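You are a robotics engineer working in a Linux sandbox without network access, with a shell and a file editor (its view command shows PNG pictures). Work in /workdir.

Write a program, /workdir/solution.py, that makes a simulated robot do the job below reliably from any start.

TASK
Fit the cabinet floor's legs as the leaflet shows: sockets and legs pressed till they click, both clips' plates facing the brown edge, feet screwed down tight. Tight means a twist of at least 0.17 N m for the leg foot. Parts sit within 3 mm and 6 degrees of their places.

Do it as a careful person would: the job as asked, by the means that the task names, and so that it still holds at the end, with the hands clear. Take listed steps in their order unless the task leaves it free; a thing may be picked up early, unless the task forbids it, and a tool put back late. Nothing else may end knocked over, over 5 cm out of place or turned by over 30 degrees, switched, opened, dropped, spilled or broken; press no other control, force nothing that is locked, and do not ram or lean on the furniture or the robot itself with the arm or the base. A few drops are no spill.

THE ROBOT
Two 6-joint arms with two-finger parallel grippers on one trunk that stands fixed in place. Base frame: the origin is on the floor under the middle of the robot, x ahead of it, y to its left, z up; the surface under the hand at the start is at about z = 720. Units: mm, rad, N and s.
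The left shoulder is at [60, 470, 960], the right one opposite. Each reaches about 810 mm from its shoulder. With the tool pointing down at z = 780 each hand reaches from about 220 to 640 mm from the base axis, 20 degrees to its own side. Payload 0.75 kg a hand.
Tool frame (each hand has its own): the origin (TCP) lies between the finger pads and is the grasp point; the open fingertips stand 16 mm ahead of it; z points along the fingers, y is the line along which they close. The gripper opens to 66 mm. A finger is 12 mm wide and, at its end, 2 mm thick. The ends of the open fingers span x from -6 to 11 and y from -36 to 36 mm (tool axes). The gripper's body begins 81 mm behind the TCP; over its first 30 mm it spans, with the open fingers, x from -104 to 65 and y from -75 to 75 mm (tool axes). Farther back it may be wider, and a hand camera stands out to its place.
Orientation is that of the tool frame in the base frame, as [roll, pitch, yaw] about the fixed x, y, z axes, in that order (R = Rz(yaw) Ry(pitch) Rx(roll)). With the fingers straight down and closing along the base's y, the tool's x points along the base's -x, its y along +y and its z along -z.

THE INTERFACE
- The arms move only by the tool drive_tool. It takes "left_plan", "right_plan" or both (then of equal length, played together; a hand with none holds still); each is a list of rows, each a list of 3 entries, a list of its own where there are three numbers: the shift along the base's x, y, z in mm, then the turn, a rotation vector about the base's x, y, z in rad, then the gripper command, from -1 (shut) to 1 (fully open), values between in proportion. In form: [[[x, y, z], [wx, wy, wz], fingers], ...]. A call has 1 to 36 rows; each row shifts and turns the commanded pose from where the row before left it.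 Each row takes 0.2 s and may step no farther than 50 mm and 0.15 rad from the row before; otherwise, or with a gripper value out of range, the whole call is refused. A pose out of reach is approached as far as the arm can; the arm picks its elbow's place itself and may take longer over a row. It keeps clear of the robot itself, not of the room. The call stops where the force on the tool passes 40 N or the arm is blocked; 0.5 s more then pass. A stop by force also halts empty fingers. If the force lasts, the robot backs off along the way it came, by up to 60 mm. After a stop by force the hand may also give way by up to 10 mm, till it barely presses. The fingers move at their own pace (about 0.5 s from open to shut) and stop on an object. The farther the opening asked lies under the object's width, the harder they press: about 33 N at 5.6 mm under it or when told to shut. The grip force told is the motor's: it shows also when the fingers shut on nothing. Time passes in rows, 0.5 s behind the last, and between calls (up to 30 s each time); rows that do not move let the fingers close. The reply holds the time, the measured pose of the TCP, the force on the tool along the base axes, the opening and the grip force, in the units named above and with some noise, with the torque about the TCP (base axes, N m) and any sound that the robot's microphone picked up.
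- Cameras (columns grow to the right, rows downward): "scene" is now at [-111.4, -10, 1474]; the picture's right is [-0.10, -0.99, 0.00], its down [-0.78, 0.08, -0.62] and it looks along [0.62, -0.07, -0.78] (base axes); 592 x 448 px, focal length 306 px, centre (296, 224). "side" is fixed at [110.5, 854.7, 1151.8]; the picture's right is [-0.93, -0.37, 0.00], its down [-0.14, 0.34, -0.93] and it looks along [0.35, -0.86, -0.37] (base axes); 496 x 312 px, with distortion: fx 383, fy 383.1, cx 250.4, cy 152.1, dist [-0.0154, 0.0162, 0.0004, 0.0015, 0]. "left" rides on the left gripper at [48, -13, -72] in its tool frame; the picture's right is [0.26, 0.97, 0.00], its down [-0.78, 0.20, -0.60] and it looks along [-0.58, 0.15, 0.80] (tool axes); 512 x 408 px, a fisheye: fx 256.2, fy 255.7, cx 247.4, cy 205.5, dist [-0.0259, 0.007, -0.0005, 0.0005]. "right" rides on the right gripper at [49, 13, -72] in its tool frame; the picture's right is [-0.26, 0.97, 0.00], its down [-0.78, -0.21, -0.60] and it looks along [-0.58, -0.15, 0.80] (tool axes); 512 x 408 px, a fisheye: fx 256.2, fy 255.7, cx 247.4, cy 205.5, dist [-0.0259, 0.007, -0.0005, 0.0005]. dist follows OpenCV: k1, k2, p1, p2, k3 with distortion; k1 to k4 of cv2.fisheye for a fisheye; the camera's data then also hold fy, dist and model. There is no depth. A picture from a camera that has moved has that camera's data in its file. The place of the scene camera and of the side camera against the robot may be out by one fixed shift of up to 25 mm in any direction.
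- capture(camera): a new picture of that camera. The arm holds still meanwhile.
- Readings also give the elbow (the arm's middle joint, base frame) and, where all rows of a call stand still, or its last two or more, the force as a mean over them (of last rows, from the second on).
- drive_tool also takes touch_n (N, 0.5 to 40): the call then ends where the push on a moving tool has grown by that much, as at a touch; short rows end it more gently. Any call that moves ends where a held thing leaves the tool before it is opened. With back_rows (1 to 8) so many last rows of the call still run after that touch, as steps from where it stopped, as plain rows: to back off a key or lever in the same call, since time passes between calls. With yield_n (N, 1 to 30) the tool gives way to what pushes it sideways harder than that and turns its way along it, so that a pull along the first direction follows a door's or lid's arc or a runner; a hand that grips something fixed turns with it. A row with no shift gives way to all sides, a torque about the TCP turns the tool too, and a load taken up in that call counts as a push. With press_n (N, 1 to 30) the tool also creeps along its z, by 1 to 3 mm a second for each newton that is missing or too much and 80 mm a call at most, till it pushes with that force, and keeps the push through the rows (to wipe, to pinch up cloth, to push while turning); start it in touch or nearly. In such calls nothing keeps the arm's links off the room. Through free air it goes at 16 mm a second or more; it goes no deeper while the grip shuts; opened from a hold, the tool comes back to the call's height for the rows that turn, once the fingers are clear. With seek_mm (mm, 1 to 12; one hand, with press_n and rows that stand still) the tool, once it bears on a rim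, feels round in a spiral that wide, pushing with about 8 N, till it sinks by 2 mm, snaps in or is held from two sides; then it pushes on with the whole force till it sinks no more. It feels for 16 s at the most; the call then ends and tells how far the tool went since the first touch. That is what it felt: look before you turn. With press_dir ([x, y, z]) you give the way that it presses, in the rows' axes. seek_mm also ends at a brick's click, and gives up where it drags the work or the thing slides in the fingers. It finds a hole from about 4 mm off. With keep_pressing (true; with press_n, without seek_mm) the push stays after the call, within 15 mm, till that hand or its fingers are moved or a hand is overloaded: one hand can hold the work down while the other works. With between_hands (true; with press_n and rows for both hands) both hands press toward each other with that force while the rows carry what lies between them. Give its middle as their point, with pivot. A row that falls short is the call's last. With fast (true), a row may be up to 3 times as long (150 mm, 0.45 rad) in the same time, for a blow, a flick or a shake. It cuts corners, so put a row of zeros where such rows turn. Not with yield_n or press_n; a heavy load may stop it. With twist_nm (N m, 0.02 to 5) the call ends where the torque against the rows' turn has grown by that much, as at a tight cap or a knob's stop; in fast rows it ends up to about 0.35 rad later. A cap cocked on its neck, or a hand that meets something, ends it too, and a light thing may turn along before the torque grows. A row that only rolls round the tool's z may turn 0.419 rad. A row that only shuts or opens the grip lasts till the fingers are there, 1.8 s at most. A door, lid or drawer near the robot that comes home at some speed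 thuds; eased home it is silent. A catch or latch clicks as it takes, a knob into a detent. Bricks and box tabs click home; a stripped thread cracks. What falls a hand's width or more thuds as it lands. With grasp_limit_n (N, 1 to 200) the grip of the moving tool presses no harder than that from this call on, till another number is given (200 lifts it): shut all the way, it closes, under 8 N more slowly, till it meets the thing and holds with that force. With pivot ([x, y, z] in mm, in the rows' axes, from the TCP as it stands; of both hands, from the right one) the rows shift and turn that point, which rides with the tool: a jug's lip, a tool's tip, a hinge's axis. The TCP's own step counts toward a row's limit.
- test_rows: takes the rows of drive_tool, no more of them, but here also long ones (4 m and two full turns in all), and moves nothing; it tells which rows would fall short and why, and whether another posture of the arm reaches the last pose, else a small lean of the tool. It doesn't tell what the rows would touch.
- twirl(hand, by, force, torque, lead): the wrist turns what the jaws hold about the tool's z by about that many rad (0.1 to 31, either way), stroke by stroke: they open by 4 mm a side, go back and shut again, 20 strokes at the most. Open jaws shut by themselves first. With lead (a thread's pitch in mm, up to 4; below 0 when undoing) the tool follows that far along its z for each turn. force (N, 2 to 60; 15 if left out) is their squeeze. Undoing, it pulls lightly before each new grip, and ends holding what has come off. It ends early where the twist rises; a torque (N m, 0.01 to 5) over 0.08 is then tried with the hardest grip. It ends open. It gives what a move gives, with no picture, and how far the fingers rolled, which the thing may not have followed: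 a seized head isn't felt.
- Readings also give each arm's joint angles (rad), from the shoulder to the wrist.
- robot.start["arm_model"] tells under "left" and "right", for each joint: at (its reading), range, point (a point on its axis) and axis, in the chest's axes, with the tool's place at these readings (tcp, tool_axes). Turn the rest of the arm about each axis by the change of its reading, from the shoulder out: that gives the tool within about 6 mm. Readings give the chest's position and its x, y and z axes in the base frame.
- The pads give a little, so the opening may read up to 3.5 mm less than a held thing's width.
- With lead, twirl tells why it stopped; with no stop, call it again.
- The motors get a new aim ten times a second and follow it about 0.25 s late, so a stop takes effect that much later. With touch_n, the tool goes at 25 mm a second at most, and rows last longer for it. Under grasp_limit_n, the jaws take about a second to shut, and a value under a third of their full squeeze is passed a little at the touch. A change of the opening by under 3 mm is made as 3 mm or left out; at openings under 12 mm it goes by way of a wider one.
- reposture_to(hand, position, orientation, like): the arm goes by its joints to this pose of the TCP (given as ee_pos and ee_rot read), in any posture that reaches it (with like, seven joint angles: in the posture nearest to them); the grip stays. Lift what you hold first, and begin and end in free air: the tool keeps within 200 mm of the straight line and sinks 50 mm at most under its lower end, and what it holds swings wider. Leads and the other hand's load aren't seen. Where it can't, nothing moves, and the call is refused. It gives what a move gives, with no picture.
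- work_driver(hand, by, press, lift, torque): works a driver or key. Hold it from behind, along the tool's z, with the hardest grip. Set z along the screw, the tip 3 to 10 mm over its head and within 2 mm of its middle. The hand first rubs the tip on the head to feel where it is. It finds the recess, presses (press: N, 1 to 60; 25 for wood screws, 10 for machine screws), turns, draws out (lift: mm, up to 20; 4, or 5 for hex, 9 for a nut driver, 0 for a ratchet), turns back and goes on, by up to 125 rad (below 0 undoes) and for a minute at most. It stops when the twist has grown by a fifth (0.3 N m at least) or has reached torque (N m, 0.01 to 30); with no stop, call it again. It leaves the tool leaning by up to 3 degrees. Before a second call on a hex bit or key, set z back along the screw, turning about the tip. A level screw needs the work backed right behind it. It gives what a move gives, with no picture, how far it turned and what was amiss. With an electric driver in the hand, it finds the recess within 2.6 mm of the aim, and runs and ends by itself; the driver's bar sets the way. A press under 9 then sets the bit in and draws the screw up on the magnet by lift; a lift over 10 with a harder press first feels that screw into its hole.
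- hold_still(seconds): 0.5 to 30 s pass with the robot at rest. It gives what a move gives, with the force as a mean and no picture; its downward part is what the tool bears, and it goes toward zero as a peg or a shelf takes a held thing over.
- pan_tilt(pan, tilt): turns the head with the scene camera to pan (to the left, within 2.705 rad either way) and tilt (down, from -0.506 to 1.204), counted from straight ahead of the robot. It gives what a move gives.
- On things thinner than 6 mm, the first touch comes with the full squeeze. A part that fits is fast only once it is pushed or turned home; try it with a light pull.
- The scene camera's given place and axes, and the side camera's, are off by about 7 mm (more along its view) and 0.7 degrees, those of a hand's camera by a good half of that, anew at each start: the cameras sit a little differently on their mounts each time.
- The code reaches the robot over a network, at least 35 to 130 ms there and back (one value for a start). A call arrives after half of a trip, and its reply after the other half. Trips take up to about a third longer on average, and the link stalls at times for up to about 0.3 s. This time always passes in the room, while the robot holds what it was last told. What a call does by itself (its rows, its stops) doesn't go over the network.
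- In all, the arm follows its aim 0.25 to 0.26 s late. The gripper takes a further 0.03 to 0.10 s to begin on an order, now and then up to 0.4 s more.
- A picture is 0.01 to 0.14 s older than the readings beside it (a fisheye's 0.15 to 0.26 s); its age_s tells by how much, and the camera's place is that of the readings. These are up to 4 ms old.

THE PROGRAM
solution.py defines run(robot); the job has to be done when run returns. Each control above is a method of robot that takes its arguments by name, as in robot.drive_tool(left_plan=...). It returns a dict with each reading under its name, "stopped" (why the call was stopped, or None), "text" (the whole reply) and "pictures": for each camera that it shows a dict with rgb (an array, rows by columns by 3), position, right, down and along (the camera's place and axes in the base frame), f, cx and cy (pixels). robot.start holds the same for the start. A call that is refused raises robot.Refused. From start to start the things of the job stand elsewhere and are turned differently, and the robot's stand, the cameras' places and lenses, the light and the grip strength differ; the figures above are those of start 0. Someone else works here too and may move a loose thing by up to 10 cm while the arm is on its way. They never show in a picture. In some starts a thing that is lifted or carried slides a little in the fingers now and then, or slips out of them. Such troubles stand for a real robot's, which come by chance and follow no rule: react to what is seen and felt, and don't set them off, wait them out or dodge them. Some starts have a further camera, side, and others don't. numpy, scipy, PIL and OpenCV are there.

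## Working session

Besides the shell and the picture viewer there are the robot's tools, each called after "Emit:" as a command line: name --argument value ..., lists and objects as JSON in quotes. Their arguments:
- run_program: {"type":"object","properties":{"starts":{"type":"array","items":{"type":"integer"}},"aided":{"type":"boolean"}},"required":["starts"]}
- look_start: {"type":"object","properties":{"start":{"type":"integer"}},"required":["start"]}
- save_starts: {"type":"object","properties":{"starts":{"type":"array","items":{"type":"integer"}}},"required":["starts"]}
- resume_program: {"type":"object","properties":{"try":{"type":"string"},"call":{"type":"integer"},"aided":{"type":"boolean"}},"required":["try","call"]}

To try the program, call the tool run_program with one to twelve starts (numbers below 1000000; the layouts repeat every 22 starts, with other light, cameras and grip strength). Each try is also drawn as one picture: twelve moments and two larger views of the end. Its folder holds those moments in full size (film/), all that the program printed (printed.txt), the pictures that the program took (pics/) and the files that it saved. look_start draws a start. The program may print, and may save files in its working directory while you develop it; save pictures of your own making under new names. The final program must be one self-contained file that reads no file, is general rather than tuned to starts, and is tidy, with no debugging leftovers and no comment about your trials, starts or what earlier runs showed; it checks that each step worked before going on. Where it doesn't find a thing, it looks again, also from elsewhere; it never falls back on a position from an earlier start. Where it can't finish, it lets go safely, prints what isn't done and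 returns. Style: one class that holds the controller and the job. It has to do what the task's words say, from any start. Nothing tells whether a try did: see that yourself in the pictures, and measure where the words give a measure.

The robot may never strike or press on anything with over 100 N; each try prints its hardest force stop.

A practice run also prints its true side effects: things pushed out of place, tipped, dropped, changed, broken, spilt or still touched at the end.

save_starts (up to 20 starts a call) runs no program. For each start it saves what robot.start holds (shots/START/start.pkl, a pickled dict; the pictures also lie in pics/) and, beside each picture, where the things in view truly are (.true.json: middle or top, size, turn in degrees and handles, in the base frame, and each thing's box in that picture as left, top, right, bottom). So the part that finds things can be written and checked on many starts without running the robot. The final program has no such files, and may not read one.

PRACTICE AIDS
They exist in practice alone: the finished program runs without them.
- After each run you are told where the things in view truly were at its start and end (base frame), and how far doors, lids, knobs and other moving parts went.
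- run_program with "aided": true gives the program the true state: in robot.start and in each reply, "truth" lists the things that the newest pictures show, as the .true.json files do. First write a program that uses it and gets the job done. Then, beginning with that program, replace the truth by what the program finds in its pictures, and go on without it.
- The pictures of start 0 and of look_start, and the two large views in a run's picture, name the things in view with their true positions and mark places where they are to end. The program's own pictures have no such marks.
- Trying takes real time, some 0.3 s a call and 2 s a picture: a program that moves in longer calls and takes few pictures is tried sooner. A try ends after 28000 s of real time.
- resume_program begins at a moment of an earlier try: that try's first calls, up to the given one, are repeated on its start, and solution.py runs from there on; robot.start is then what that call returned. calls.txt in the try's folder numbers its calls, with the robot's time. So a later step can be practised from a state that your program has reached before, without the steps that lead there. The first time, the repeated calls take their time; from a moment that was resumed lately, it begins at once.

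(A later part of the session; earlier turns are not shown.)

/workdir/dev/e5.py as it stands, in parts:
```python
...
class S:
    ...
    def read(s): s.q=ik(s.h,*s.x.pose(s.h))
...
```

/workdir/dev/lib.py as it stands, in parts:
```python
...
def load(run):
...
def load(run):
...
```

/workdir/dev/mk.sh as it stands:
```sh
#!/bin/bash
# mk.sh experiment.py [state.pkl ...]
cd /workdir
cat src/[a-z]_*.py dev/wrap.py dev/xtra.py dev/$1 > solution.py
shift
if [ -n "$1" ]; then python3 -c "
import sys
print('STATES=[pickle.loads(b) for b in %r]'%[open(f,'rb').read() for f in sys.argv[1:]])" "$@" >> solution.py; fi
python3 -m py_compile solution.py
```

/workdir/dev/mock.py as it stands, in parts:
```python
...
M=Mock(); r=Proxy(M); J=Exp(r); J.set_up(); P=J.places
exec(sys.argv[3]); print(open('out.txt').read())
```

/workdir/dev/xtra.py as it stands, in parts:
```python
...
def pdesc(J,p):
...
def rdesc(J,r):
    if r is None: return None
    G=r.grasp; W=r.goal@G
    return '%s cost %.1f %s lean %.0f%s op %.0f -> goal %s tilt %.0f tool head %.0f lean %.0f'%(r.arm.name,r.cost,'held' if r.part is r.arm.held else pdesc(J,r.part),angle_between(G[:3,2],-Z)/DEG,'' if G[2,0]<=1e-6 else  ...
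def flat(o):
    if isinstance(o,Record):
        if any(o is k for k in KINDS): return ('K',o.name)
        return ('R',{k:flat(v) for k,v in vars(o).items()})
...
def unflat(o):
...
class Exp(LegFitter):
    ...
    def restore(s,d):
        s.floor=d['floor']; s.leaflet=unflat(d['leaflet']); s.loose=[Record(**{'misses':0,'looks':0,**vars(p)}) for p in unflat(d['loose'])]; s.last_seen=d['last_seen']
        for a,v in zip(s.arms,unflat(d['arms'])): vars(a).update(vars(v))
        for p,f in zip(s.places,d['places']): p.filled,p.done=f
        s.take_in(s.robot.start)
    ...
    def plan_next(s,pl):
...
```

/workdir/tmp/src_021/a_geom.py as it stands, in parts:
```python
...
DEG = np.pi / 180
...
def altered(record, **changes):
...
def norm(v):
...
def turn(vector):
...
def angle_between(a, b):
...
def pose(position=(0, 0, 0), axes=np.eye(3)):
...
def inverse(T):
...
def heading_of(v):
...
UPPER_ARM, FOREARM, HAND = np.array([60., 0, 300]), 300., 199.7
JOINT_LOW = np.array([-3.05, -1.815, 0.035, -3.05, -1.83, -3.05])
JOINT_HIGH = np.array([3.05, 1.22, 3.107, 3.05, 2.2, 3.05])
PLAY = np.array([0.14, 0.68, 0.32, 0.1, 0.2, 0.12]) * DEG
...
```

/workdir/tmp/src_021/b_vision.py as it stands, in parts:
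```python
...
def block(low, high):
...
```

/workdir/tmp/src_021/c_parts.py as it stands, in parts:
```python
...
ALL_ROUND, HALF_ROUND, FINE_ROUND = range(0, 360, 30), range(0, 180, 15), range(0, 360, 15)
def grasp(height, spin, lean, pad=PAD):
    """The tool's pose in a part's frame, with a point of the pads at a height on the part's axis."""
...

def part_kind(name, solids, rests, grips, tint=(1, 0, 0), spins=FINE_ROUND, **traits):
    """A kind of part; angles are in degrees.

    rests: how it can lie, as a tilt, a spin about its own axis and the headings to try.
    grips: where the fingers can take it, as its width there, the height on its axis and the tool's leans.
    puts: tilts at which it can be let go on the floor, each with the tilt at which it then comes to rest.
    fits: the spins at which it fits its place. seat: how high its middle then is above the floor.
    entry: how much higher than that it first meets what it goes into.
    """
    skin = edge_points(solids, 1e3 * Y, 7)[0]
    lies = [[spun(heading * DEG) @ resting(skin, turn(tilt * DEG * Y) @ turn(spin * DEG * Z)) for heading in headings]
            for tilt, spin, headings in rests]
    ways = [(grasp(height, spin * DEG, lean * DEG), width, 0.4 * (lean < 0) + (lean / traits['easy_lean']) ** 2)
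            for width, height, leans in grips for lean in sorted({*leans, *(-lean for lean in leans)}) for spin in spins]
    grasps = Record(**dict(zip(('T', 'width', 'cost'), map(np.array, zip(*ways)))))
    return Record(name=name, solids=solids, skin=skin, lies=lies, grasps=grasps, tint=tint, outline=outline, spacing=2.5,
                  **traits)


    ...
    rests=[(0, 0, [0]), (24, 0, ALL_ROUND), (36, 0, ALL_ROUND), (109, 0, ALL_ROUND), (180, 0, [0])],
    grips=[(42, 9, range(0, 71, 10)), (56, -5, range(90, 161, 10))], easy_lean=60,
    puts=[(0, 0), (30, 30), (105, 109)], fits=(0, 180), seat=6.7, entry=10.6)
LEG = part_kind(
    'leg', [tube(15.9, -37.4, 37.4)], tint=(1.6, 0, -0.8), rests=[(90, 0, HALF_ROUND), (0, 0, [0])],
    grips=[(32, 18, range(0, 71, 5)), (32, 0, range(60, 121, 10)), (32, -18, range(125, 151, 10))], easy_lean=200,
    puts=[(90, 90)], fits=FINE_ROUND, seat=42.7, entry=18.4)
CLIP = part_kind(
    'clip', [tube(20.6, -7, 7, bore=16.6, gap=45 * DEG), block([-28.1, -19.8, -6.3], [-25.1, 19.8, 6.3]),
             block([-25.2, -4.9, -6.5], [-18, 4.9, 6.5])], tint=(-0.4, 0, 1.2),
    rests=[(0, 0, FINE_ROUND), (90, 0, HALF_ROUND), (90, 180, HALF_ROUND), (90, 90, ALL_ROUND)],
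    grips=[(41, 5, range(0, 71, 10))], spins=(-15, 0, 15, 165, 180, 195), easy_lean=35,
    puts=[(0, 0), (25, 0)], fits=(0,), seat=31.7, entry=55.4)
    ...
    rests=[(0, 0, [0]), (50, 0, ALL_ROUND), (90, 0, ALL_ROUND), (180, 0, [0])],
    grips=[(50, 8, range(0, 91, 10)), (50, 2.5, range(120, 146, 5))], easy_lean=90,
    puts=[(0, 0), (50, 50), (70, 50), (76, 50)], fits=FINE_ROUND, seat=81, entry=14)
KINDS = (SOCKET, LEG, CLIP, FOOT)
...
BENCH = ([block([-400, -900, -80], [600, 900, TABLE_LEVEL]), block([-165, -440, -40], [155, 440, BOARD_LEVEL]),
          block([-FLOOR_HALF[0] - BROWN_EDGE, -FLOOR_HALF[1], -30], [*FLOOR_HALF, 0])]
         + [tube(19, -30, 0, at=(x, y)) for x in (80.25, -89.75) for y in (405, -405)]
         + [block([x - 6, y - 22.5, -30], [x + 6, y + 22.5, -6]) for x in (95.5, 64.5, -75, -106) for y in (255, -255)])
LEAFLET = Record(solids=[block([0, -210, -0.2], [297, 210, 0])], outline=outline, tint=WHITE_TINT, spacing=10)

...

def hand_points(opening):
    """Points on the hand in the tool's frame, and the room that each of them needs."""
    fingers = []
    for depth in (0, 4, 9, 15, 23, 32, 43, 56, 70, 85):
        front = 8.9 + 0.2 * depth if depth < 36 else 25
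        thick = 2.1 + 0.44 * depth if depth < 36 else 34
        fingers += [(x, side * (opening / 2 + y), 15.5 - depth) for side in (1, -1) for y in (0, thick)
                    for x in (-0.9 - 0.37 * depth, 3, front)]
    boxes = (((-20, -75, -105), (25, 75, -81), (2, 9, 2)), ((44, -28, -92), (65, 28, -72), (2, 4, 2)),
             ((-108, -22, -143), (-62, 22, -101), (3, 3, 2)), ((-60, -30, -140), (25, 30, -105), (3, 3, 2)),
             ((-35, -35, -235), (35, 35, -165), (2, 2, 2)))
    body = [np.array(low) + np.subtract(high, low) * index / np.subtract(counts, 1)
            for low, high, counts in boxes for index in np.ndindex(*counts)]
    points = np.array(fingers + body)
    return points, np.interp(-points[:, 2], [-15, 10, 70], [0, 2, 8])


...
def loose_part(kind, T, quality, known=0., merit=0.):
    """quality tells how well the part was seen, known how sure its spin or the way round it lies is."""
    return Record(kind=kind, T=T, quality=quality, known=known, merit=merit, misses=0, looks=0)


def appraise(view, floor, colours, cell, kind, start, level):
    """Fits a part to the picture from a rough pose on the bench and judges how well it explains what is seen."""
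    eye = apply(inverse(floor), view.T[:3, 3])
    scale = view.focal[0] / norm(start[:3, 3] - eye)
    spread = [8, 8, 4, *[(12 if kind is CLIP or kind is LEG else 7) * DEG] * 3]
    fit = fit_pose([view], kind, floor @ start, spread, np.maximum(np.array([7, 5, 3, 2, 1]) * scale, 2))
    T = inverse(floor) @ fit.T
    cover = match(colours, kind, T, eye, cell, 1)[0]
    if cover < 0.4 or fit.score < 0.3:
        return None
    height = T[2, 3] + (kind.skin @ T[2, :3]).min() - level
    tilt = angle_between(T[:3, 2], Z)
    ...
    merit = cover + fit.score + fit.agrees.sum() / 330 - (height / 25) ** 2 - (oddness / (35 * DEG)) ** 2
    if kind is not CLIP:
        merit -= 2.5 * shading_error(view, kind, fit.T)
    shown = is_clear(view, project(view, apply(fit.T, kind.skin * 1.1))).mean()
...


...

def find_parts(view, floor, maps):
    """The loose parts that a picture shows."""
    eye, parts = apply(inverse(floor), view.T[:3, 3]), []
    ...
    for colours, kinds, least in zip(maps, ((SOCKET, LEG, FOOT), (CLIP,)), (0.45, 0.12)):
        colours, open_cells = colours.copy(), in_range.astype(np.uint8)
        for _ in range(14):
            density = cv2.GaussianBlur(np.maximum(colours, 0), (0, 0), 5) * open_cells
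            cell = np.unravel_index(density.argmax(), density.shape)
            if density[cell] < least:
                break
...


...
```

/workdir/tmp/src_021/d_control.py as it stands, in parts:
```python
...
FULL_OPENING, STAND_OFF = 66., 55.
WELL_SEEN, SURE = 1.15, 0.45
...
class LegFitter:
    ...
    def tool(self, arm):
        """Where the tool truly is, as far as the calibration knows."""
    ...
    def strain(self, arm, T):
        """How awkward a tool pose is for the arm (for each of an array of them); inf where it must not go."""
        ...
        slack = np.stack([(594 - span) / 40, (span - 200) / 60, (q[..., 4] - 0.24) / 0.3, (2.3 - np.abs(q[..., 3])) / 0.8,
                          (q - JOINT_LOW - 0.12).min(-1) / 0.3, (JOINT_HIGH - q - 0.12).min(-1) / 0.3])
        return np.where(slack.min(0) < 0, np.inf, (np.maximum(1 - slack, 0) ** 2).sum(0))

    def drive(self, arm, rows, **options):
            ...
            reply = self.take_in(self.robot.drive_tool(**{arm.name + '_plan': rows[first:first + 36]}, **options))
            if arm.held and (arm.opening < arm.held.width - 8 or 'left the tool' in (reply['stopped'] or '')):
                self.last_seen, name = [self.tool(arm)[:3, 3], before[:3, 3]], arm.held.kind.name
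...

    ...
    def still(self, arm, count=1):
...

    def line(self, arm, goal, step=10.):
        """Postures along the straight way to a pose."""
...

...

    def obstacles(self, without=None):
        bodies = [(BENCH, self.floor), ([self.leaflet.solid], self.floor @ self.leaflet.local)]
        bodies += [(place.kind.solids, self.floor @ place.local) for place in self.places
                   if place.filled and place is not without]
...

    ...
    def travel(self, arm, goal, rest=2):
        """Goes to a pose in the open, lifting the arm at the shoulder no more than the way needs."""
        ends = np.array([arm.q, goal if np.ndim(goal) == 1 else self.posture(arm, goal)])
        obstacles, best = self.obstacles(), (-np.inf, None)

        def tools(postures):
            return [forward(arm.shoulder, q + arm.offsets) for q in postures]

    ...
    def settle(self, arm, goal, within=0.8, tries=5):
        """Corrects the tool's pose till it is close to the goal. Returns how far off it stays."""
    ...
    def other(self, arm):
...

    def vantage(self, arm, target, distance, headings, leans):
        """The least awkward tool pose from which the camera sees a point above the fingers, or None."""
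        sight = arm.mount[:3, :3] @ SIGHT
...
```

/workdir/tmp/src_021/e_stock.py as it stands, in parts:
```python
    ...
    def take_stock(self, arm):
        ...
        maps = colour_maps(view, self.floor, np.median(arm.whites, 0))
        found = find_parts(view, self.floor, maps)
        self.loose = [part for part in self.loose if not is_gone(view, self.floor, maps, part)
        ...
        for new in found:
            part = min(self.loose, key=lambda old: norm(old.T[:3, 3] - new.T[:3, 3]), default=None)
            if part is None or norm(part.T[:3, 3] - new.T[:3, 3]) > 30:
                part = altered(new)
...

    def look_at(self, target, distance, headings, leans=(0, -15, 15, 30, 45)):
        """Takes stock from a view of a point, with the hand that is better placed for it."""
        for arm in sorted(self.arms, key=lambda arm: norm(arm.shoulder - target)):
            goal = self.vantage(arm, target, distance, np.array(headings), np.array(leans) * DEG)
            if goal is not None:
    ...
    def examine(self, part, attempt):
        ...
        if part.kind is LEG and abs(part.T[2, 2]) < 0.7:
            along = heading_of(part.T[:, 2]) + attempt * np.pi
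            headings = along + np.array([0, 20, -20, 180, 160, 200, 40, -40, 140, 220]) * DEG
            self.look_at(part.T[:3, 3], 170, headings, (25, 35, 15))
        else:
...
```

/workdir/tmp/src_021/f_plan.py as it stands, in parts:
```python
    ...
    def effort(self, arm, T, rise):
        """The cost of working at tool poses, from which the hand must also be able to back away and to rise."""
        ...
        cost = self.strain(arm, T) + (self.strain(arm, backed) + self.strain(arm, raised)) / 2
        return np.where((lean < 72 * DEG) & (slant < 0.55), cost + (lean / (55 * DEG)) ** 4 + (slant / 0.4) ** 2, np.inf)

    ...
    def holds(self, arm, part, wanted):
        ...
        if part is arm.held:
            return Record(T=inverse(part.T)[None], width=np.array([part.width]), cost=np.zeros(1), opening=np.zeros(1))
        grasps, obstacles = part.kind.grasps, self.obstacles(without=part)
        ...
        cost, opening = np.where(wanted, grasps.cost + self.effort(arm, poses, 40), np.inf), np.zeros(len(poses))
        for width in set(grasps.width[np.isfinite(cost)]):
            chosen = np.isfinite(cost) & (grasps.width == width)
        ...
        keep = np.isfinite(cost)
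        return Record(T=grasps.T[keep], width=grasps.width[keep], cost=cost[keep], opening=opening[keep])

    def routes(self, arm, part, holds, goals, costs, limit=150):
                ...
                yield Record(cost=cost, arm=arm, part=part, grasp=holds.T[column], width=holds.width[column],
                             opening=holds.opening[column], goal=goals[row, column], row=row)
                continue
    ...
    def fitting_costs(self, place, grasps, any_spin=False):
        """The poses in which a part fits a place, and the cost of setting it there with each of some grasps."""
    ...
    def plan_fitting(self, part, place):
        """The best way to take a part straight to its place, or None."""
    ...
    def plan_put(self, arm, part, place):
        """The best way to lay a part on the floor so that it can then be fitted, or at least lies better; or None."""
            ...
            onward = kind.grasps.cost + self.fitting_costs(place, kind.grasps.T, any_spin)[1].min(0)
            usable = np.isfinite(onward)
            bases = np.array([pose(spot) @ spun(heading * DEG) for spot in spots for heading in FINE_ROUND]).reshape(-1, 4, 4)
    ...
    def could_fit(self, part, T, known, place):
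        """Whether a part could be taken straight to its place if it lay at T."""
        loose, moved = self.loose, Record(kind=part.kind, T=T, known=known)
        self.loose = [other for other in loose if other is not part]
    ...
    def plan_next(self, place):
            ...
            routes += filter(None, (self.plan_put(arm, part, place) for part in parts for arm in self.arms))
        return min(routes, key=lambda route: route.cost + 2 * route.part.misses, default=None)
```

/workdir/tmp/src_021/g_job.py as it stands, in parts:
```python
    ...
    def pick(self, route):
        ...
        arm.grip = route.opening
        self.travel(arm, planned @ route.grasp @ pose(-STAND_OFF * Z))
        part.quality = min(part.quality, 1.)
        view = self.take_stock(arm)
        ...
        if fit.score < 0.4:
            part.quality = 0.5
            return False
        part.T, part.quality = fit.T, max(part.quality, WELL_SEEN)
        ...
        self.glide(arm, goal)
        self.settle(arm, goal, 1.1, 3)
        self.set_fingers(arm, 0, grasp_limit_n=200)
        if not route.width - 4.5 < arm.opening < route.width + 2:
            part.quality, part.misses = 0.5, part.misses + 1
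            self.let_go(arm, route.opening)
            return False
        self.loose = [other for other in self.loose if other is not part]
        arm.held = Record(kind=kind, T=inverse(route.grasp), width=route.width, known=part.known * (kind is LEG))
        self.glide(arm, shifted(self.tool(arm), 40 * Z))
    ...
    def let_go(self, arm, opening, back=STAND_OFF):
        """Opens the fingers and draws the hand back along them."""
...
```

Emit:
run_program --starts '[0]' --aided true

```text
start 0: the program ran to its end; ended at 2 s after 36 calls; force stops 0; side effects: none; picture: runs/023_start0/film.png
truly, at the start (base frame, mm): toe-kick clip middle [315.0, 182.0, 739.0], turned -64.0 degrees; toe-kick clip middle [267.0, -167.0, 727.0], turned 21.0 degrees; leg socket middle [612.0, 342.0, 749.0], turned 64.0 degrees; cabinet leg middle [341.0, 298.0, 748.0], turned -57.0 degrees; leg foot middle [378.0, 418.0, 735.0], turned -96.0 degrees; leg socket middle [287.0, -300.0, 743.0], turned 0.0 degrees; cabinet leg middle [413.0, -451.0, 748.0], turned 105.0 degrees; leg foot middle [634.0, -378.0, 735.0], turned 40.0 degrees; leg socket middle [472.0, 421.0, 737.0], turned 3.0 degrees; cabinet leg middle [466.0, 287.0, 748.0], turned 14.0 degrees; leg foot middle [590.0, 215.0, 747.0], turned 115.0 degrees; leg socket middle [364.0, -547.0, 737.0], turned -56.0 degrees; cabinet leg middle [507.0, -601.0, 736.0], turned -139.0 degrees; leg foot middle [451.0, -306.0, 747.0], turned 155.0 degrees; cabinet floor middle [460.0, -60.0, 741.0], turned -90.0 degrees; cabinet legs kit board middle [460.0, -60.0, 734.0], turned -90.0 degrees
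truly, at the end (base frame, mm): toe-kick clip middle [315.0, 182.0, 739.0], turned -64.0 degrees; toe-kick clip middle [267.0, -167.0, 727.0], turned 21.0 degrees; leg socket middle [612.0, 342.0, 749.0], turned 64.0 degrees; cabinet leg middle [341.0, 298.0, 748.0], turned -57.0 degrees; leg foot middle [378.0, 418.0, 735.0], turned -96.0 degrees; leg socket middle [287.0, -300.0, 743.0], turned 0.0 degrees; cabinet leg middle [413.0, -451.0, 748.0], turned 105.0 degrees; leg foot middle [634.0, -378.0, 735.0], turned 40.0 degrees; leg socket middle [472.0, 421.0, 737.0], turned 3.0 degrees; cabinet leg middle [466.0, 287.0, 748.0], turned 14.0 degrees; leg foot middle [590.0, 215.0, 747.0], turned 115.0 degrees; leg socket middle [364.0, -547.0, 737.0], turned -56.0 degrees; cabinet leg middle [507.0, -601.0, 736.0], turned -139.0 degrees; leg foot middle [451.0, -306.0, 747.0], turned 155.0 degrees; cabinet floor middle [460.0, -60.0, 741.0], turned -90.0 degrees; cabinet legs kit board middle [460.0, -60.0, 734.0], turned -90.0 degrees
```

```bash
cd /workdir; cut -c1-260 runs/023_start0/out.txt
```

```text
[1] 0 735 -100 row 30: the arm would meet the robot's body tcp x 210.0 dummy [ 102. -122.  878.] wrist [ 210. -100.  935.] span 400.0
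[2] 0 735 -200 row 30: the arm would meet the robot's body tcp x 210.0 dummy [ 102. -222.  878.] wrist [ 210. -200.  935.] span 310.0
[3] 0 735 -300 row 30: the arm would meet the robot's body tcp x 210.0 dummy [ 102. -322.  878.] wrist [ 210. -300.  935.] span 228.0
[4] 0 735 -400 row 24: the arm would meet the robot's body tcp x 270.0 dummy [ 162. -422.  878.] wrist [ 270. -400.  935.] span 223.0
[5] 0 735 -470 row 8: joint 6 at its end (1 is at the shoulder) tcp x 430.0 dummy [ 322. -492.  878.] wrist [ 430. -470.  935.] span 371.0
[6] 0 735 -540 row 24: the arm would meet the robot's body tcp x 270.0 dummy [ 162. -562.  878.] wrist [ 270. -540.  935.] span 223.0
[7] 0 800 -100 every row is in reach
[8] 0 800 -200 every row is in reach
[9] 0 800 -300 every row is in reach
[10] 0 800 -400 row 28: the arm would meet the robot's body tcp x 230.0 dummy [ 122. -422.  943.] wrist [ 230. -400. 1000.] span 188.0
[11] 0 800 -470 row 8: joint 6 at its end (1 is at the shoulder) tcp x 430.0 dummy [ 322. -492.  943.] wrist [ 430. -470. 1000.] span 372.0
[12] 0 800 -540 row 27: the arm would meet the robot's body tcp x 240.0 dummy [ 132. -562.  943.] wrist [ 240. -540. 1000.] span 197.0
[13] 30 735 -100 row 19: the arm would meet the robot's body tcp x 320.0 dummy [ 157. -136.  805.] wrist [ 226. -134.  908.] span 378.0
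[14] 30 735 -200 row 19: the arm would meet the robot's body tcp x 320.0 dummy [ 157. -236.  805.] wrist [ 226. -234.  908.] span 293.0
[15] 30 735 -300 row 19: the arm would meet the robot's body tcp x 320.0 dummy [ 157. -336.  805.] wrist [ 226. -334.  908.] span 221.0
[16] 30 735 -400 row 19: the arm would meet the robot's body tcp x 320.0 dummy [ 157. -436.  805.] wrist [ 226. -434.  908.] span 178.0
[17] 30 735 -470 row 19: the arm would meet the robot's body tcp x 320.0 dummy [ 157. -506.  805.] wrist [ 226. -504.  908.] span 177.0
[18] 30 735 -540 row 19: the arm would meet the robot's body tcp x 320.0 dummy [ 157. -576.  805.] wrist [ 226. -574.  908.] span 203.0
[19] 30 800 -100 row 28: the arm would meet the robot's body tcp x 230.0 dummy [  67. -136.  870.] wrist [ 136. -134.  973.] span 345.0
[20] 30 800 -200 row 28: the arm would meet the robot's body tcp x 230.0 dummy [  67. -236.  870.] wrist [ 136. -234.  973.] span 248.0
[21] 30 800 -300 row 28: the arm would meet the robot's body tcp x 230.0 dummy [  67. -336.  870.] wrist [ 136. -334.  973.] span 156.0
[22] 30 800 -400 row 20: the arm would meet the robot's body tcp x 310.0 dummy [ 147. -436.  870.] wrist [ 216. -434.  973.] span 161.0
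[23] 30 800 -470 row 19: the arm would meet the robot's body tcp x 320.0 dummy [ 157. -506.  870.] wrist [ 226. -504.  973.] span 170.0
[24] 30 800 -540 row 26: the arm would meet the robot's body tcp x 250.0 dummy [  87. -576.  870.] wrist [ 156. -574.  973.] span 142.0
[25] 45 735 -100 row 19: the arm would meet the robot's body tcp x 320.0 dummy [ 143. -122.  760.] wrist [ 179. -100.  876.] span 398.0
[26] 45 735 -200 row 19: the arm would meet the robot's body tcp x 320.0 dummy [ 143. -222.  760.] wrist [ 179. -200.  876.] span 307.0
[27] 45 735 -300 row 19: the arm would meet the robot's body tcp x 320.0 dummy [ 143. -322.  760.] wrist [ 179. -300.  876.] span 224.0
[28] 45 735 -400 row 19: the arm would meet the robot's body tcp x 320.0 dummy [ 143. -422.  760.] wrist [ 179. -400.  876.] span 161.0
[29] 45 735 -470 row 8: joint 4 at its end (1 is at the shoulder) tcp x 430.0 dummy [ 253. -492.  760.] wrist [ 289. -470.  876.] span 244.0
[30] 45 735 -540 row 19: the arm would meet the robot's body tcp x 320.0 dummy [ 143. -562.  760.] wrist [ 179. -540.  876.] span 161.0
[31] 45 800 -100 row 18: the arm would meet the robot's body tcp x 330.0 dummy [ 153. -122.  825.] wrist [ 189. -100.  941.] span 392.0
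[32] 45 800 -200 row 18: the arm would meet the robot's body tcp x 330.0 dummy [ 153. -222.  825.] wrist [ 189. -200.  941.] span 300.0
[33] 45 800 -300 row 18: the arm would meet the robot's body tcp x 330.0 dummy [ 153. -322.  825.] wrist [ 189. -300.  941.] span 214.0
[34] 45 800 -400 row 18: the arm would meet the robot's body tcp x 330.0 dummy [ 153. -422.  825.] wrist [ 189. -400.  941.] span 148.0
[35] 45 800 -470 row 8: joint 4 at its end (1 is at the shoulder) tcp x 430.0 dummy [ 253. -492.  825.] wrist [ 289. -470.  941.] span 230.0
[36] 45 800 -540 row 18: the arm would meet the robot's body tcp x 330.0 dummy [ 153. -562.  825.] wrist [ 189. -540.  941.] span 148.0
[36] right hand would fall short: row 18, 19, 20, 21, 22, 23, 24, 25, 26, 27, 28, 29, 30, 31 (row 18: the arm would meet the robot's body; short by 10.0 mm and 0.0 rad; no clear posture reaches the last pose from here)
```

```bash
cd /workdir
cat > tmp/ed.py <<'E'
def sub(p,a,b,n=1):
    p='/workdir/'+p; s=open(p).read(); assert s.count(a)>=1,(p,a); assert n==0 or s.count(a)==n,(p,a,s.count(a)); open(p,'w').write(s.replace(a,b))
E
python3 - <<'E'
exec(open('/workdir/tmp/ed.py').read())
sub('src/a_geom.py','''JOINT_LOW = np.array([-3.05, -1.815, 0.035, -3.05, -1.83, -3.05])
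JOINT_HIGH = np.array([3.05, 1.22, 3.107, 3.05, 2.2, 3.05])''','''JOINT_LOW = np.array([-2.93, -1.7, 0.15, -2.93, -1.7, -2.93])
JOINT_HIGH = np.array([2.93, 1.2, 2.99, 2.93, 2.08, 2.93])''')
sub('src/d_control.py','(q - JOINT_LOW - 0.12).min(-1) / 0.3, (JOINT_HIGH - q - 0.12).min(-1) / 0.3','(q - JOINT_LOW).min(-1) / 0.3, (JOINT_HIGH - q).min(-1) / 0.3')

# parts
sub('src/c_parts.py','''def part_kind(name, solids, rests, grips, tint=(1, 0, 0), spins=FINE_ROUND, **traits):''','''def grip(width, height, leans, spins=FINE_ROUND, aside=0., firm=True):
    """A spot by which the fingers can take a part. One that isn't firm serves only to move the part, not to fit it."""
    return [(pose(aside * X) @ grasp(height, spin * DEG, lean * DEG), width, lean, firm)
            for lean in sorted({*leans, *(-lean for lean in leans)}) for spin in spins]


def part_kind(name, solids, rests, grips, easy_lean, tint=(1, 0, 0), **traits):''')
sub('src/c_parts.py','''    grips: where the fingers can take it, as its width there, the height on its axis and the tool's leans.
''','''    easy_lean: up to what angle with its axis the tool holds it well.
''')
sub('src/c_parts.py','''    ways = [(grasp(height, spin * DEG, lean * DEG), width, 0.4 * (lean < 0) + (lean / traits['easy_lean']) ** 2)
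            for width, height, leans in grips for lean in sorted({*leans, *(-lean for lean in leans)}) for spin in spins]
    grasps = Record(**dict(zip(('T', 'width', 'cost'), map(np.array, zip(*ways)))))
''','''    T, width, lean, firm = map(np.array, zip(*grips))
    grasps = Record(T=T, width=width, firm=firm, cost=0.4 * (lean < 0) + (lean / easy_lean) ** 2 + 2 * ~firm)
''')
sub('src/c_parts.py',"grips=[(42, 9, range(0, 71, 10)), (56, -5, range(90, 161, 10))]","grips=grip(42, 9, range(0, 71, 10)) + grip(56, -5, range(90, 161, 10))")
sub('src/c_parts.py',"grips=[(32, 18, range(0, 71, 5)), (32, 0, range(60, 121, 10)), (32, -18, range(125, 151, 10))], easy_lean=200,","""grips=grip(32, 18, range(0, 71, 5)) + grip(32, 0, range(60, 121, 10)) + grip(32, -18, range(125, 151, 10))
    + grip(32, 29, range(45, 106, 15), firm=False) + grip(32, -29, range(75, 136, 15), firm=False), easy_lean=200,""")
sub('src/c_parts.py',"grips=[(41, 5, range(0, 71, 10))], spins=(-15, 0, 15, 165, 180, 195), easy_lean=35,","""grips=grip(41, 5, range(0, 71, 10), (-15, 0, 15, 165, 180, 195))
    + grip(41, 5, range(0, 41, 10), (-30, 30, 150, 210), firm=False)
    + grip(39.6, 4, (0, 10, 20, 30, 36, 42, 48), (-12, 0, 12, 168, 180, 192), aside=-26.6, firm=False)
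    + grip(14, 5, range(0, 41, 10), (78, 90, 102, 258, 270, 282), aside=-21.5, firm=False), easy_lean=35,""")
sub('src/c_parts.py',"grips=[(50, 8, range(0, 91, 10)), (50, 2.5, range(120, 146, 5))]","grips=grip(50, 8, range(0, 91, 10)) + grip(50, 2.5, range(120, 146, 5))")
sub('src/c_parts.py','''LEAFLET = Record(''','''TRUNK = [block([-200, -700, 400], [170, 700, 885])]
LEAFLET = Record(''')
sub('src/c_parts.py','''def hand_points(opening):''','''HAND_BOXES = (((-20, -75, -105), (25, 75, -81), (2, 9, 2)), ((44, -28, -92), (65, 28, -72), (2, 4, 2)),
              ((-108, -22, -143), (-62, 22, -101), (3, 3, 2)), ((-60, -30, -140), (25, 30, -105), (3, 3, 2)),
              ((-35, -35, -235), (35, 35, -165), (2, 2, 2)))
HAND_SPACE = [block(np.subtract(low, 14), np.add(high, 14))
              for low, high, *_ in HAND_BOXES + (((-20, -60, -81), (25, 60, 10)), ((-35, -35, -165), (35, 35, -140)))]


def hand_points(opening):''')
sub('src/c_parts.py','''    boxes = (((-20, -75, -105), (25, 75, -81), (2, 9, 2)), ((44, -28, -92), (65, 28, -72), (2, 4, 2)),
             ((-108, -22, -143), (-62, 22, -101), (3, 3, 2)), ((-60, -30, -140), (25, 30, -105), (3, 3, 2)),
             ((-35, -35, -235), (35, 35, -165), (2, 2, 2)))
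''','')
sub('src/c_parts.py','for low, high, counts in boxes for index','for low, high, counts in HAND_BOXES for index')
sub('src/c_parts.py','''    return Record(kind=kind, T=T, quality=quality, known=known, merit=merit, misses=0, looks=0)''','''    return Record(kind=kind, T=T, quality=quality, known=known, merit=merit, misses=[], looks=0)''')
sub('src/c_parts.py','''    if kind is not CLIP:
        merit -= 2.5''','''    if kind is LEG and abs(T[2, 2]) > 0.7:
        merit -= 0.5
    if kind is not CLIP:
        merit -= 2.5''')
sub('src/c_parts.py','''def find_parts(view, floor, maps):
    """The loose parts that a picture shows."""''','''def find_parts(view, floor, maps, wanted):
    """The loose parts of the wanted kinds that a picture shows."""''')
sub('src/c_parts.py','''        colours, open_cells = colours.copy(), in_range.astype(np.uint8)
        for _ in range(14):''','''        colours, open_cells = colours.copy(), in_range.astype(np.uint8)
        kinds = [kind for kind in kinds if kind.name in wanted]
        for _ in range(14 if kinds else 0):''')

# stock
sub('src/e_stock.py','found = find_parts(view, self.floor, maps)','found = find_parts(view, self.floor, maps, {place.kind.name for place in self.places if not place.filled})')
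sub('src/e_stock.py','''            part = min(self.loose, key=lambda old: norm(old.T[:3, 3] - new.T[:3, 3]), default=None)
            if part is None or norm(part.T[:3, 3] - new.T[:3, 3]) > 30:''','''            part = min(self.loose, key=lambda old: norm(old.T[:2, 3] - new.T[:2, 3]), default=None)
            if part is None or norm(part.T[:2, 3] - new.T[:2, 3]) > 28:''')
sub('src/e_stock.py','''    def look_at(self, target, distance, headings, leans=(0, -15, 15, 30, 45)):''','''    def look_at(self, target, distance, headings, leans=(0, -15, 15, 30, 45), along=None):''')
sub('src/e_stock.py','np.array(headings), np.array(leans) * DEG)','np.array(headings), np.array(leans) * DEG, along)')
sub('src/e_stock.py','''            along = heading_of(part.T[:, 2]) + attempt * np.pi
            headings = along + np.array([0, 20, -20, 180, 160, 200, 40, -40, 140, 220]) * DEG
            self.look_at(part.T[:3, 3], 170, headings, (25, 35, 15))''','''            headings = heading_of(part.T[:, 2]) + attempt * np.pi + np.array(FINE_ROUND) * DEG
            self.look_at(part.T[:3, 3], 170, headings, (25, 35, 15), part.T[:3, 2])''')
sub('src/d_control.py','''    def vantage(self, arm, target, distance, headings, leans):
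        """The least awkward tool pose from which the camera sees a point above the fingers, or None."""''','''    def vantage(self, arm, target, distance, headings, leans, along):
        """The least awkward tool pose from which the camera sees a point above the fingers, or None.

        The first heading and lean are preferred, and so is a sight along a given line.
        """''')
sub('src/d_control.py','''self.obstacles()
        for k in np.argsort(costs)''','''self.obstacles()
        if along is not None:
            costs -= 8 * np.minimum(np.abs(poses[:, :3, :3] @ sight @ along), 0.7)
        for k in np.argsort(costs)''')

# obstacles
sub('src/d_control.py','''    def obstacles(self, without=None):
        bodies = [(BENCH, self.floor), ([self.leaflet.solid], self.floor @ self.leaflet.local)]
''','''    def obstacles(self, without=None, hand=None):
        """All that the hand must keep clear of, but for one part or place; hand is the other tool's pose."""
        bodies = [(TRUNK, pose()), (BENCH, self.floor), ([self.leaflet.solid], self.floor @ self.leaflet.local)]
        bodies += [] if hand is None else [(HAND_SPACE, hand)]
''')
sub('src/d_control.py','obstacles, best = self.obstacles(), (-np.inf, None)','obstacles, best = self.obstacles(hand=self.tool(self.other(arm))), (-np.inf, None)')

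# planning
sub('src/f_plan.py','''            return Record(T=inverse(part.T)[None], width=np.array([part.width]), cost=np.zeros(1), opening=np.zeros(1))''','''            return Record(T=inverse(part.T)[None], width=[part.width], firm=[part.firm], cost=np.zeros(1), opening=[0])''')
sub('src/f_plan.py','''        for width in set(''','''        for miss in part.misses:
            cost += 3 * ((norm(poses[:, :3, 3] - miss[:3, 3]) < 20) & ((poses * miss)[:, :3, :3].sum((1, 2)) > 2.85))
        for width in set(''')
sub('src/f_plan.py','''        return Record(T=grasps.T[keep], width=grasps.width[keep], cost=cost[keep], opening=opening[keep])''','''        return Record(T=grasps.T[keep], width=grasps.width[keep], firm=grasps.firm[keep], cost=cost[keep], opening=opening[keep])''')
sub('src/f_plan.py','''                             opening=holds.opening[column], goal''','''                             firm=holds.firm[column], opening=holds.opening[column], goal''')
sub('src/f_plan.py','''            return None
        holds = self.holds(place.arm, part, np.isfinite(self.fitting_costs(place, part.kind.grasps.T, any_spin)[1].min(0)))
        if not len(holds.T):''','''            return None
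        if part.kind is LEG and part.known < SURE and part.looks >= 2:
            return None
        grasps = part.kind.grasps
        holds = self.holds(place.arm, part, grasps.firm & np.isfinite(self.fitting_costs(place, grasps.T, any_spin)[1].min(0)))
        if not any(holds.firm):''')
sub('src/f_plan.py','usable = np.isfinite(onward)','usable = np.isfinite(onward) & kind.grasps.firm')
sub('src/f_plan.py','Record(kind=part.kind, T=T, known=known)','loose_part(part.kind, T, 1, known)')
sub('src/f_plan.py','key=lambda route: route.cost + 2 * route.part.misses,','key=lambda route: route.cost,')
sub('dev/xtra.py',"s.loose=[Record(**{'misses':0,'looks':0,**vars(p)}) for p in unflat(d['loose'])]","s.loose=[Record(**{'looks':0,**vars(p),'misses':p.misses or []}) for p in unflat(d['loose'])]")
sub('dev/xtra.py',"""        for p,f in zip(s.places""","""        for a in s.arms:
            if a.held: a.held=Record(**{'firm':True,'looks':0,'clicked':False,**vars(a.held)})
        for p,f in zip(s.places""")
E
dev/mk.sh full.py; cat > tmp/dbg.py <<'E'
pl=next(p for p in P if not p.done); print(pl.kind.name,pl.hole)
for part in J.loose:
    if part.kind is not pl.kind: continue
    print(pdesc(J,part),part.T[:3,3])
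    for arm in J.arms:
        g=part.kind.grasps; poses=part.T@g.T; t=time.time()
        e=J.effort(arm,poses,40); h=J.holds(arm,part,True)
        print(arm.name,'strain ok',np.isfinite(J.strain(arm,poses)).sum(),'effort ok',np.isfinite(e).sum(),'holds',len(h.T),[ (round(angle_between(T[:3,2],-Z)/DEG),round(heading_of(T[:,1])/DEG-90),round(float(c),1),float(w)) for T,c,w in sorted(zip(h.T,h.cost,h.width),key=lambda a:a[1])][:5])
        print('  put',rdesc(J,J.plan_put(arm,part,pl)),round(time.time()-t,1))
    print('fit',rdesc(J,J.plan_fitting(part,pl)))
E
for s in 2 7 5 9; do n=$(ls runs/021_start$s/state*.pkl | sed 's/.*state//;s/.pkl//' | sort -n | tail -1); python3 dev/mock.py 021_start$s $n "$(cat tmp/dbg.py)"; done
```

```text
clip 0
clip(179 -271 -18 t18 h-6 q2.5 k0.0) [ 695.73 -280.97  731.45]
left strain ok 0 effort ok 0 holds 0 []
  put None 0.0
right strain ok 4 effort ok 4 holds 4 [(40, -78, 4.8, 14.0), (40, -258, 5.5, 14.0), (40, 90, 5.8, 14.0), (40, -90, 6.0, 14.0)]
  put right cost 5.8 clip(179 -271 -18 t18 h-6 q2.5 k0.0) lean 40 op 32 -> goal [-65.  40.   7.] tilt 0 tool head 12 lean 40 0.3
fit None

clip 0
clip(98 462 -23 t0 h0 q2.4 k0.0) [565.36 502.06 726.56]
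left strain ok 132 effort ok 125 holds 48 [(0, 78, 2.1, 14.0), (0, -102, 2.1, 14.0), (0, 90, 2.1, 14.0), (0, -90, 2.1, 14.0), (0, -258, 2.1, 14.0)]
  put left cost 2.1 clip(98 462 -23 t0 h0 q2.4 k0.0) lean 0 op 32 -> goal [-65.  40.   7.] tilt 0 tool head -72 lean 0 4.8
right strain ok 0 effort ok 0 holds 0 []
  put None 0.0
fit None

clip 0
clip(213 -264 -25 t3 h-16 q2.4 k0.0) [ 714.29 -183.78  724.41]
left strain ok 0 effort ok 0 holds 0 []
  put None 0.0
right strain ok 0 effort ok 0 holds 0 []
  put None 0.0
fit None

leg 2
leg(-7 258 -0 t91 h-38 q1.8 k0.8) [510.48 198.86 749.8 ]
left strain ok 259 effort ok 85 holds 62 [(90, 15, 0.3, 32.0), (100, 15, 0.3, 32.0), (90, 0, 0.4, 32.0), (100, 0, 0.4, 32.0), (110, 15, 0.5, 32.0)]
  put left cost 4.4 leg(-7 258 -0 t91 h-38 q1.8 k0.8) lean 80 op 50 -> goal [-65.  40.  16.] tilt 90 tool head -210 lean 10 1.9
right strain ok 0 effort ok 0 holds 0 []
  put None 0.0
fit None
leg(232 -230 -20 t88 h23 q1.1 k0.5) [ 744.12 -291.51  729.95]
left strain ok 0 effort ok 0 holds 0 []
  put None 0.0
right strain ok 30 effort ok 26 holds 0 []
  put None 0.2
fit None
```

```bash
cd /workdir; cat > dev/cover.py <<'E'
rows=pickle.load(open('/workdir/tmp/layouts.pkl','rb')); mode,share=sys.argv[4],int(sys.argv[5]); rng=np.random.default_rng(share); K={k.name:k for k in KINDS}
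J.leaflet.local=pose([172,0,-21],turn(-60*DEG*Y)); n=bad=0; stats=[]
for s,k,c,yaw,tilt,f,fy in rows[share::2]:
    kind=K[k]; J.floor=pose([f[0]+4.75,f[1],750])
    for a in J.arms: a.offsets=rng.normal(0,1.2*DEG,6); a.held=None
    for rep in range(5 if mode=='holds' else 1):
        places=[p for p in P if p.kind is kind]; pl=places[rng.integers(len(places))]; idx=[p is pl for p in P].index(True)
        for j,p in enumerate(P): p.filled=p.done=j<idx
        T=pose(c,turn(rng.uniform(0,7)*Z)@turn(tilt*DEG*Y)@turn(rng.uniform(0,7)*Z))
        part=loose_part(kind,T,2,1.*(kind is LEG)); J.loose=[part]; n+=1
        if mode=='holds':
            ok=sum(len(J.holds(a,part,True).T) for a in J.arms)>0
        else:
            t=time.time(); r=J.plan_next(pl); ok=r is not None; stats.append((k,time.time()-t,r.cost if ok else np.inf))
        if not ok: bad+=1; print(s,pdesc(J,part),c,'hole',pl.hole,flush=True)
print(n,bad)
for k in K:
    v=np.array([x[1:] for x in stats if x[0]==k])
    if len(v): print(k,np.percentile(v[:,0],[50,90,100]),np.percentile(np.minimum(v[:,1],99),[50,90,97]))
E
sed -i 's#^exec(sys.argv\[3\])#exec(open(sys.argv[3]).read() if sys.argv[3].endswith(".py") else sys.argv[3])#' dev/mock.py
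export OMP_NUM_THREADS=1 OPENBLAS_NUM_THREADS=1
for k in 0 1; do (time python3 dev/mock.py 021_start9 67 /workdir/dev/cover.py holds $k) > tmp/cov$k.txt 2>&1 & done; wait; cat tmp/cov0.txt tmp/cov1.txt | grep -v '^$\|user\|sys'
```

```text
4 clip(171 255 -14 t24 h-113 q2.0 k0.0) [636.0, 295.0, 736.0] hole 1
700 1
real	5m45.294s
5 foot(173 -388 -13 t50 h83 q2.0 k0.0) [688.0, -298.0, 737.0] hole 1
5 foot(173 -388 -13 t50 h128 q2.0 k0.0) [688.0, -298.0, 737.0] hole 0
6 clip(-171 -103 -15 t24 h-37 q2.0 k0.0) [344.0, -63.0, 735.0] hole 1
7 foot(174 -262 -13 t50 h-65 q2.0 k0.0) [639.0, -222.0, 737.0] hole 1
7 foot(174 -262 -13 t50 h126 q2.0 k0.0) [639.0, -222.0, 737.0] hole 1
10 leg(187 337 -14 t90 h79 q2.0 k1.0) [702.0, 377.0, 736.0] hole 3
700 6
real	6m32.621s
```

```bash
cd /workdir; python3 - <<'E'
exec(open('/workdir/tmp/ed.py').read())
sub('src/f_plan.py','(slant < 0.55)','(slant < 0.72)')
sub('src/f_plan.py','(slant / 0.4) ** 2','(slant / 0.4) ** 2 + 3 * (slant > 0.55)')

# control: clicks, arrival, seek
sub('src/d_control.py','''            if arm.held and (arm.opening''','''            if arm.held and 'snap' in (reply.get('heard') or ''):
                arm.held.clicked = True
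            if arm.held and (arm.opening''')
sub('src/d_control.py','''    def line(self, arm, goal, step=10.):''','''    def feel_in(self, arm):
        """Pushes straight down, feeling round for the hole if the held part lands on its rim."""
        self.drive(arm, self.still(arm, 3), press_n=12, seek_mm=4, press_dir=[0, 0, -1])
        arm.lead = np.zeros(6)

    def line(self, arm, goal, step=10.):''')

# job
sub('src/g_job.py','''        self.travel(arm, planned @ route.grasp @ pose(-STAND_OFF * Z))
        part.quality''','''        part.misses.append(planned @ route.grasp)
        self.travel(arm, planned @ route.grasp @ pose(-STAND_OFF * Z))
        part.quality''')
sub('src/g_job.py','''        self.settle(arm, goal, 1.1, 3)
        self.set_fingers''','''        if self.settle(arm, goal, 1.1, 3) > 6:
            self.let_go(arm, route.opening, 40)
            return False
        self.set_fingers''')
sub('src/g_job.py','''            part.quality, part.misses = 0.5, part.misses + 1
''','''            part.quality = 0.5
''')
sub('src/g_job.py','''        arm.held = Record(kind=kind, T=inverse(route.grasp), width=route.width, known=part.known * (kind is LEG))''','''        arm.held = altered(part, T=inverse(route.grasp), width=route.width, firm=route.firm, known=part.known * (kind is LEG),
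                           clicked=False)''')
E
grep -n "def find_pegs" -A 42 src/g_job.py | head -5; grep -n "def align" src/g_job.py; grep -n "def slide_down" src/g_job.py
```

```text
80:    def find_pegs(self, arm):
81-        """Shows the held socket to the other hand's camera, side on against the white floor, to see where its pegs are."""
82-        viewer, held, obstacles = self.other(arm), arm.held, self.obstacles()
83-        self.check_hold(arm)
84-        spins, best = np.array([spun(spin * DEG) for spin in FINE_ROUND]), (np.inf,)
134:    def align(self, place, spin):
189:    def slide_down(self, arm, goal):
```

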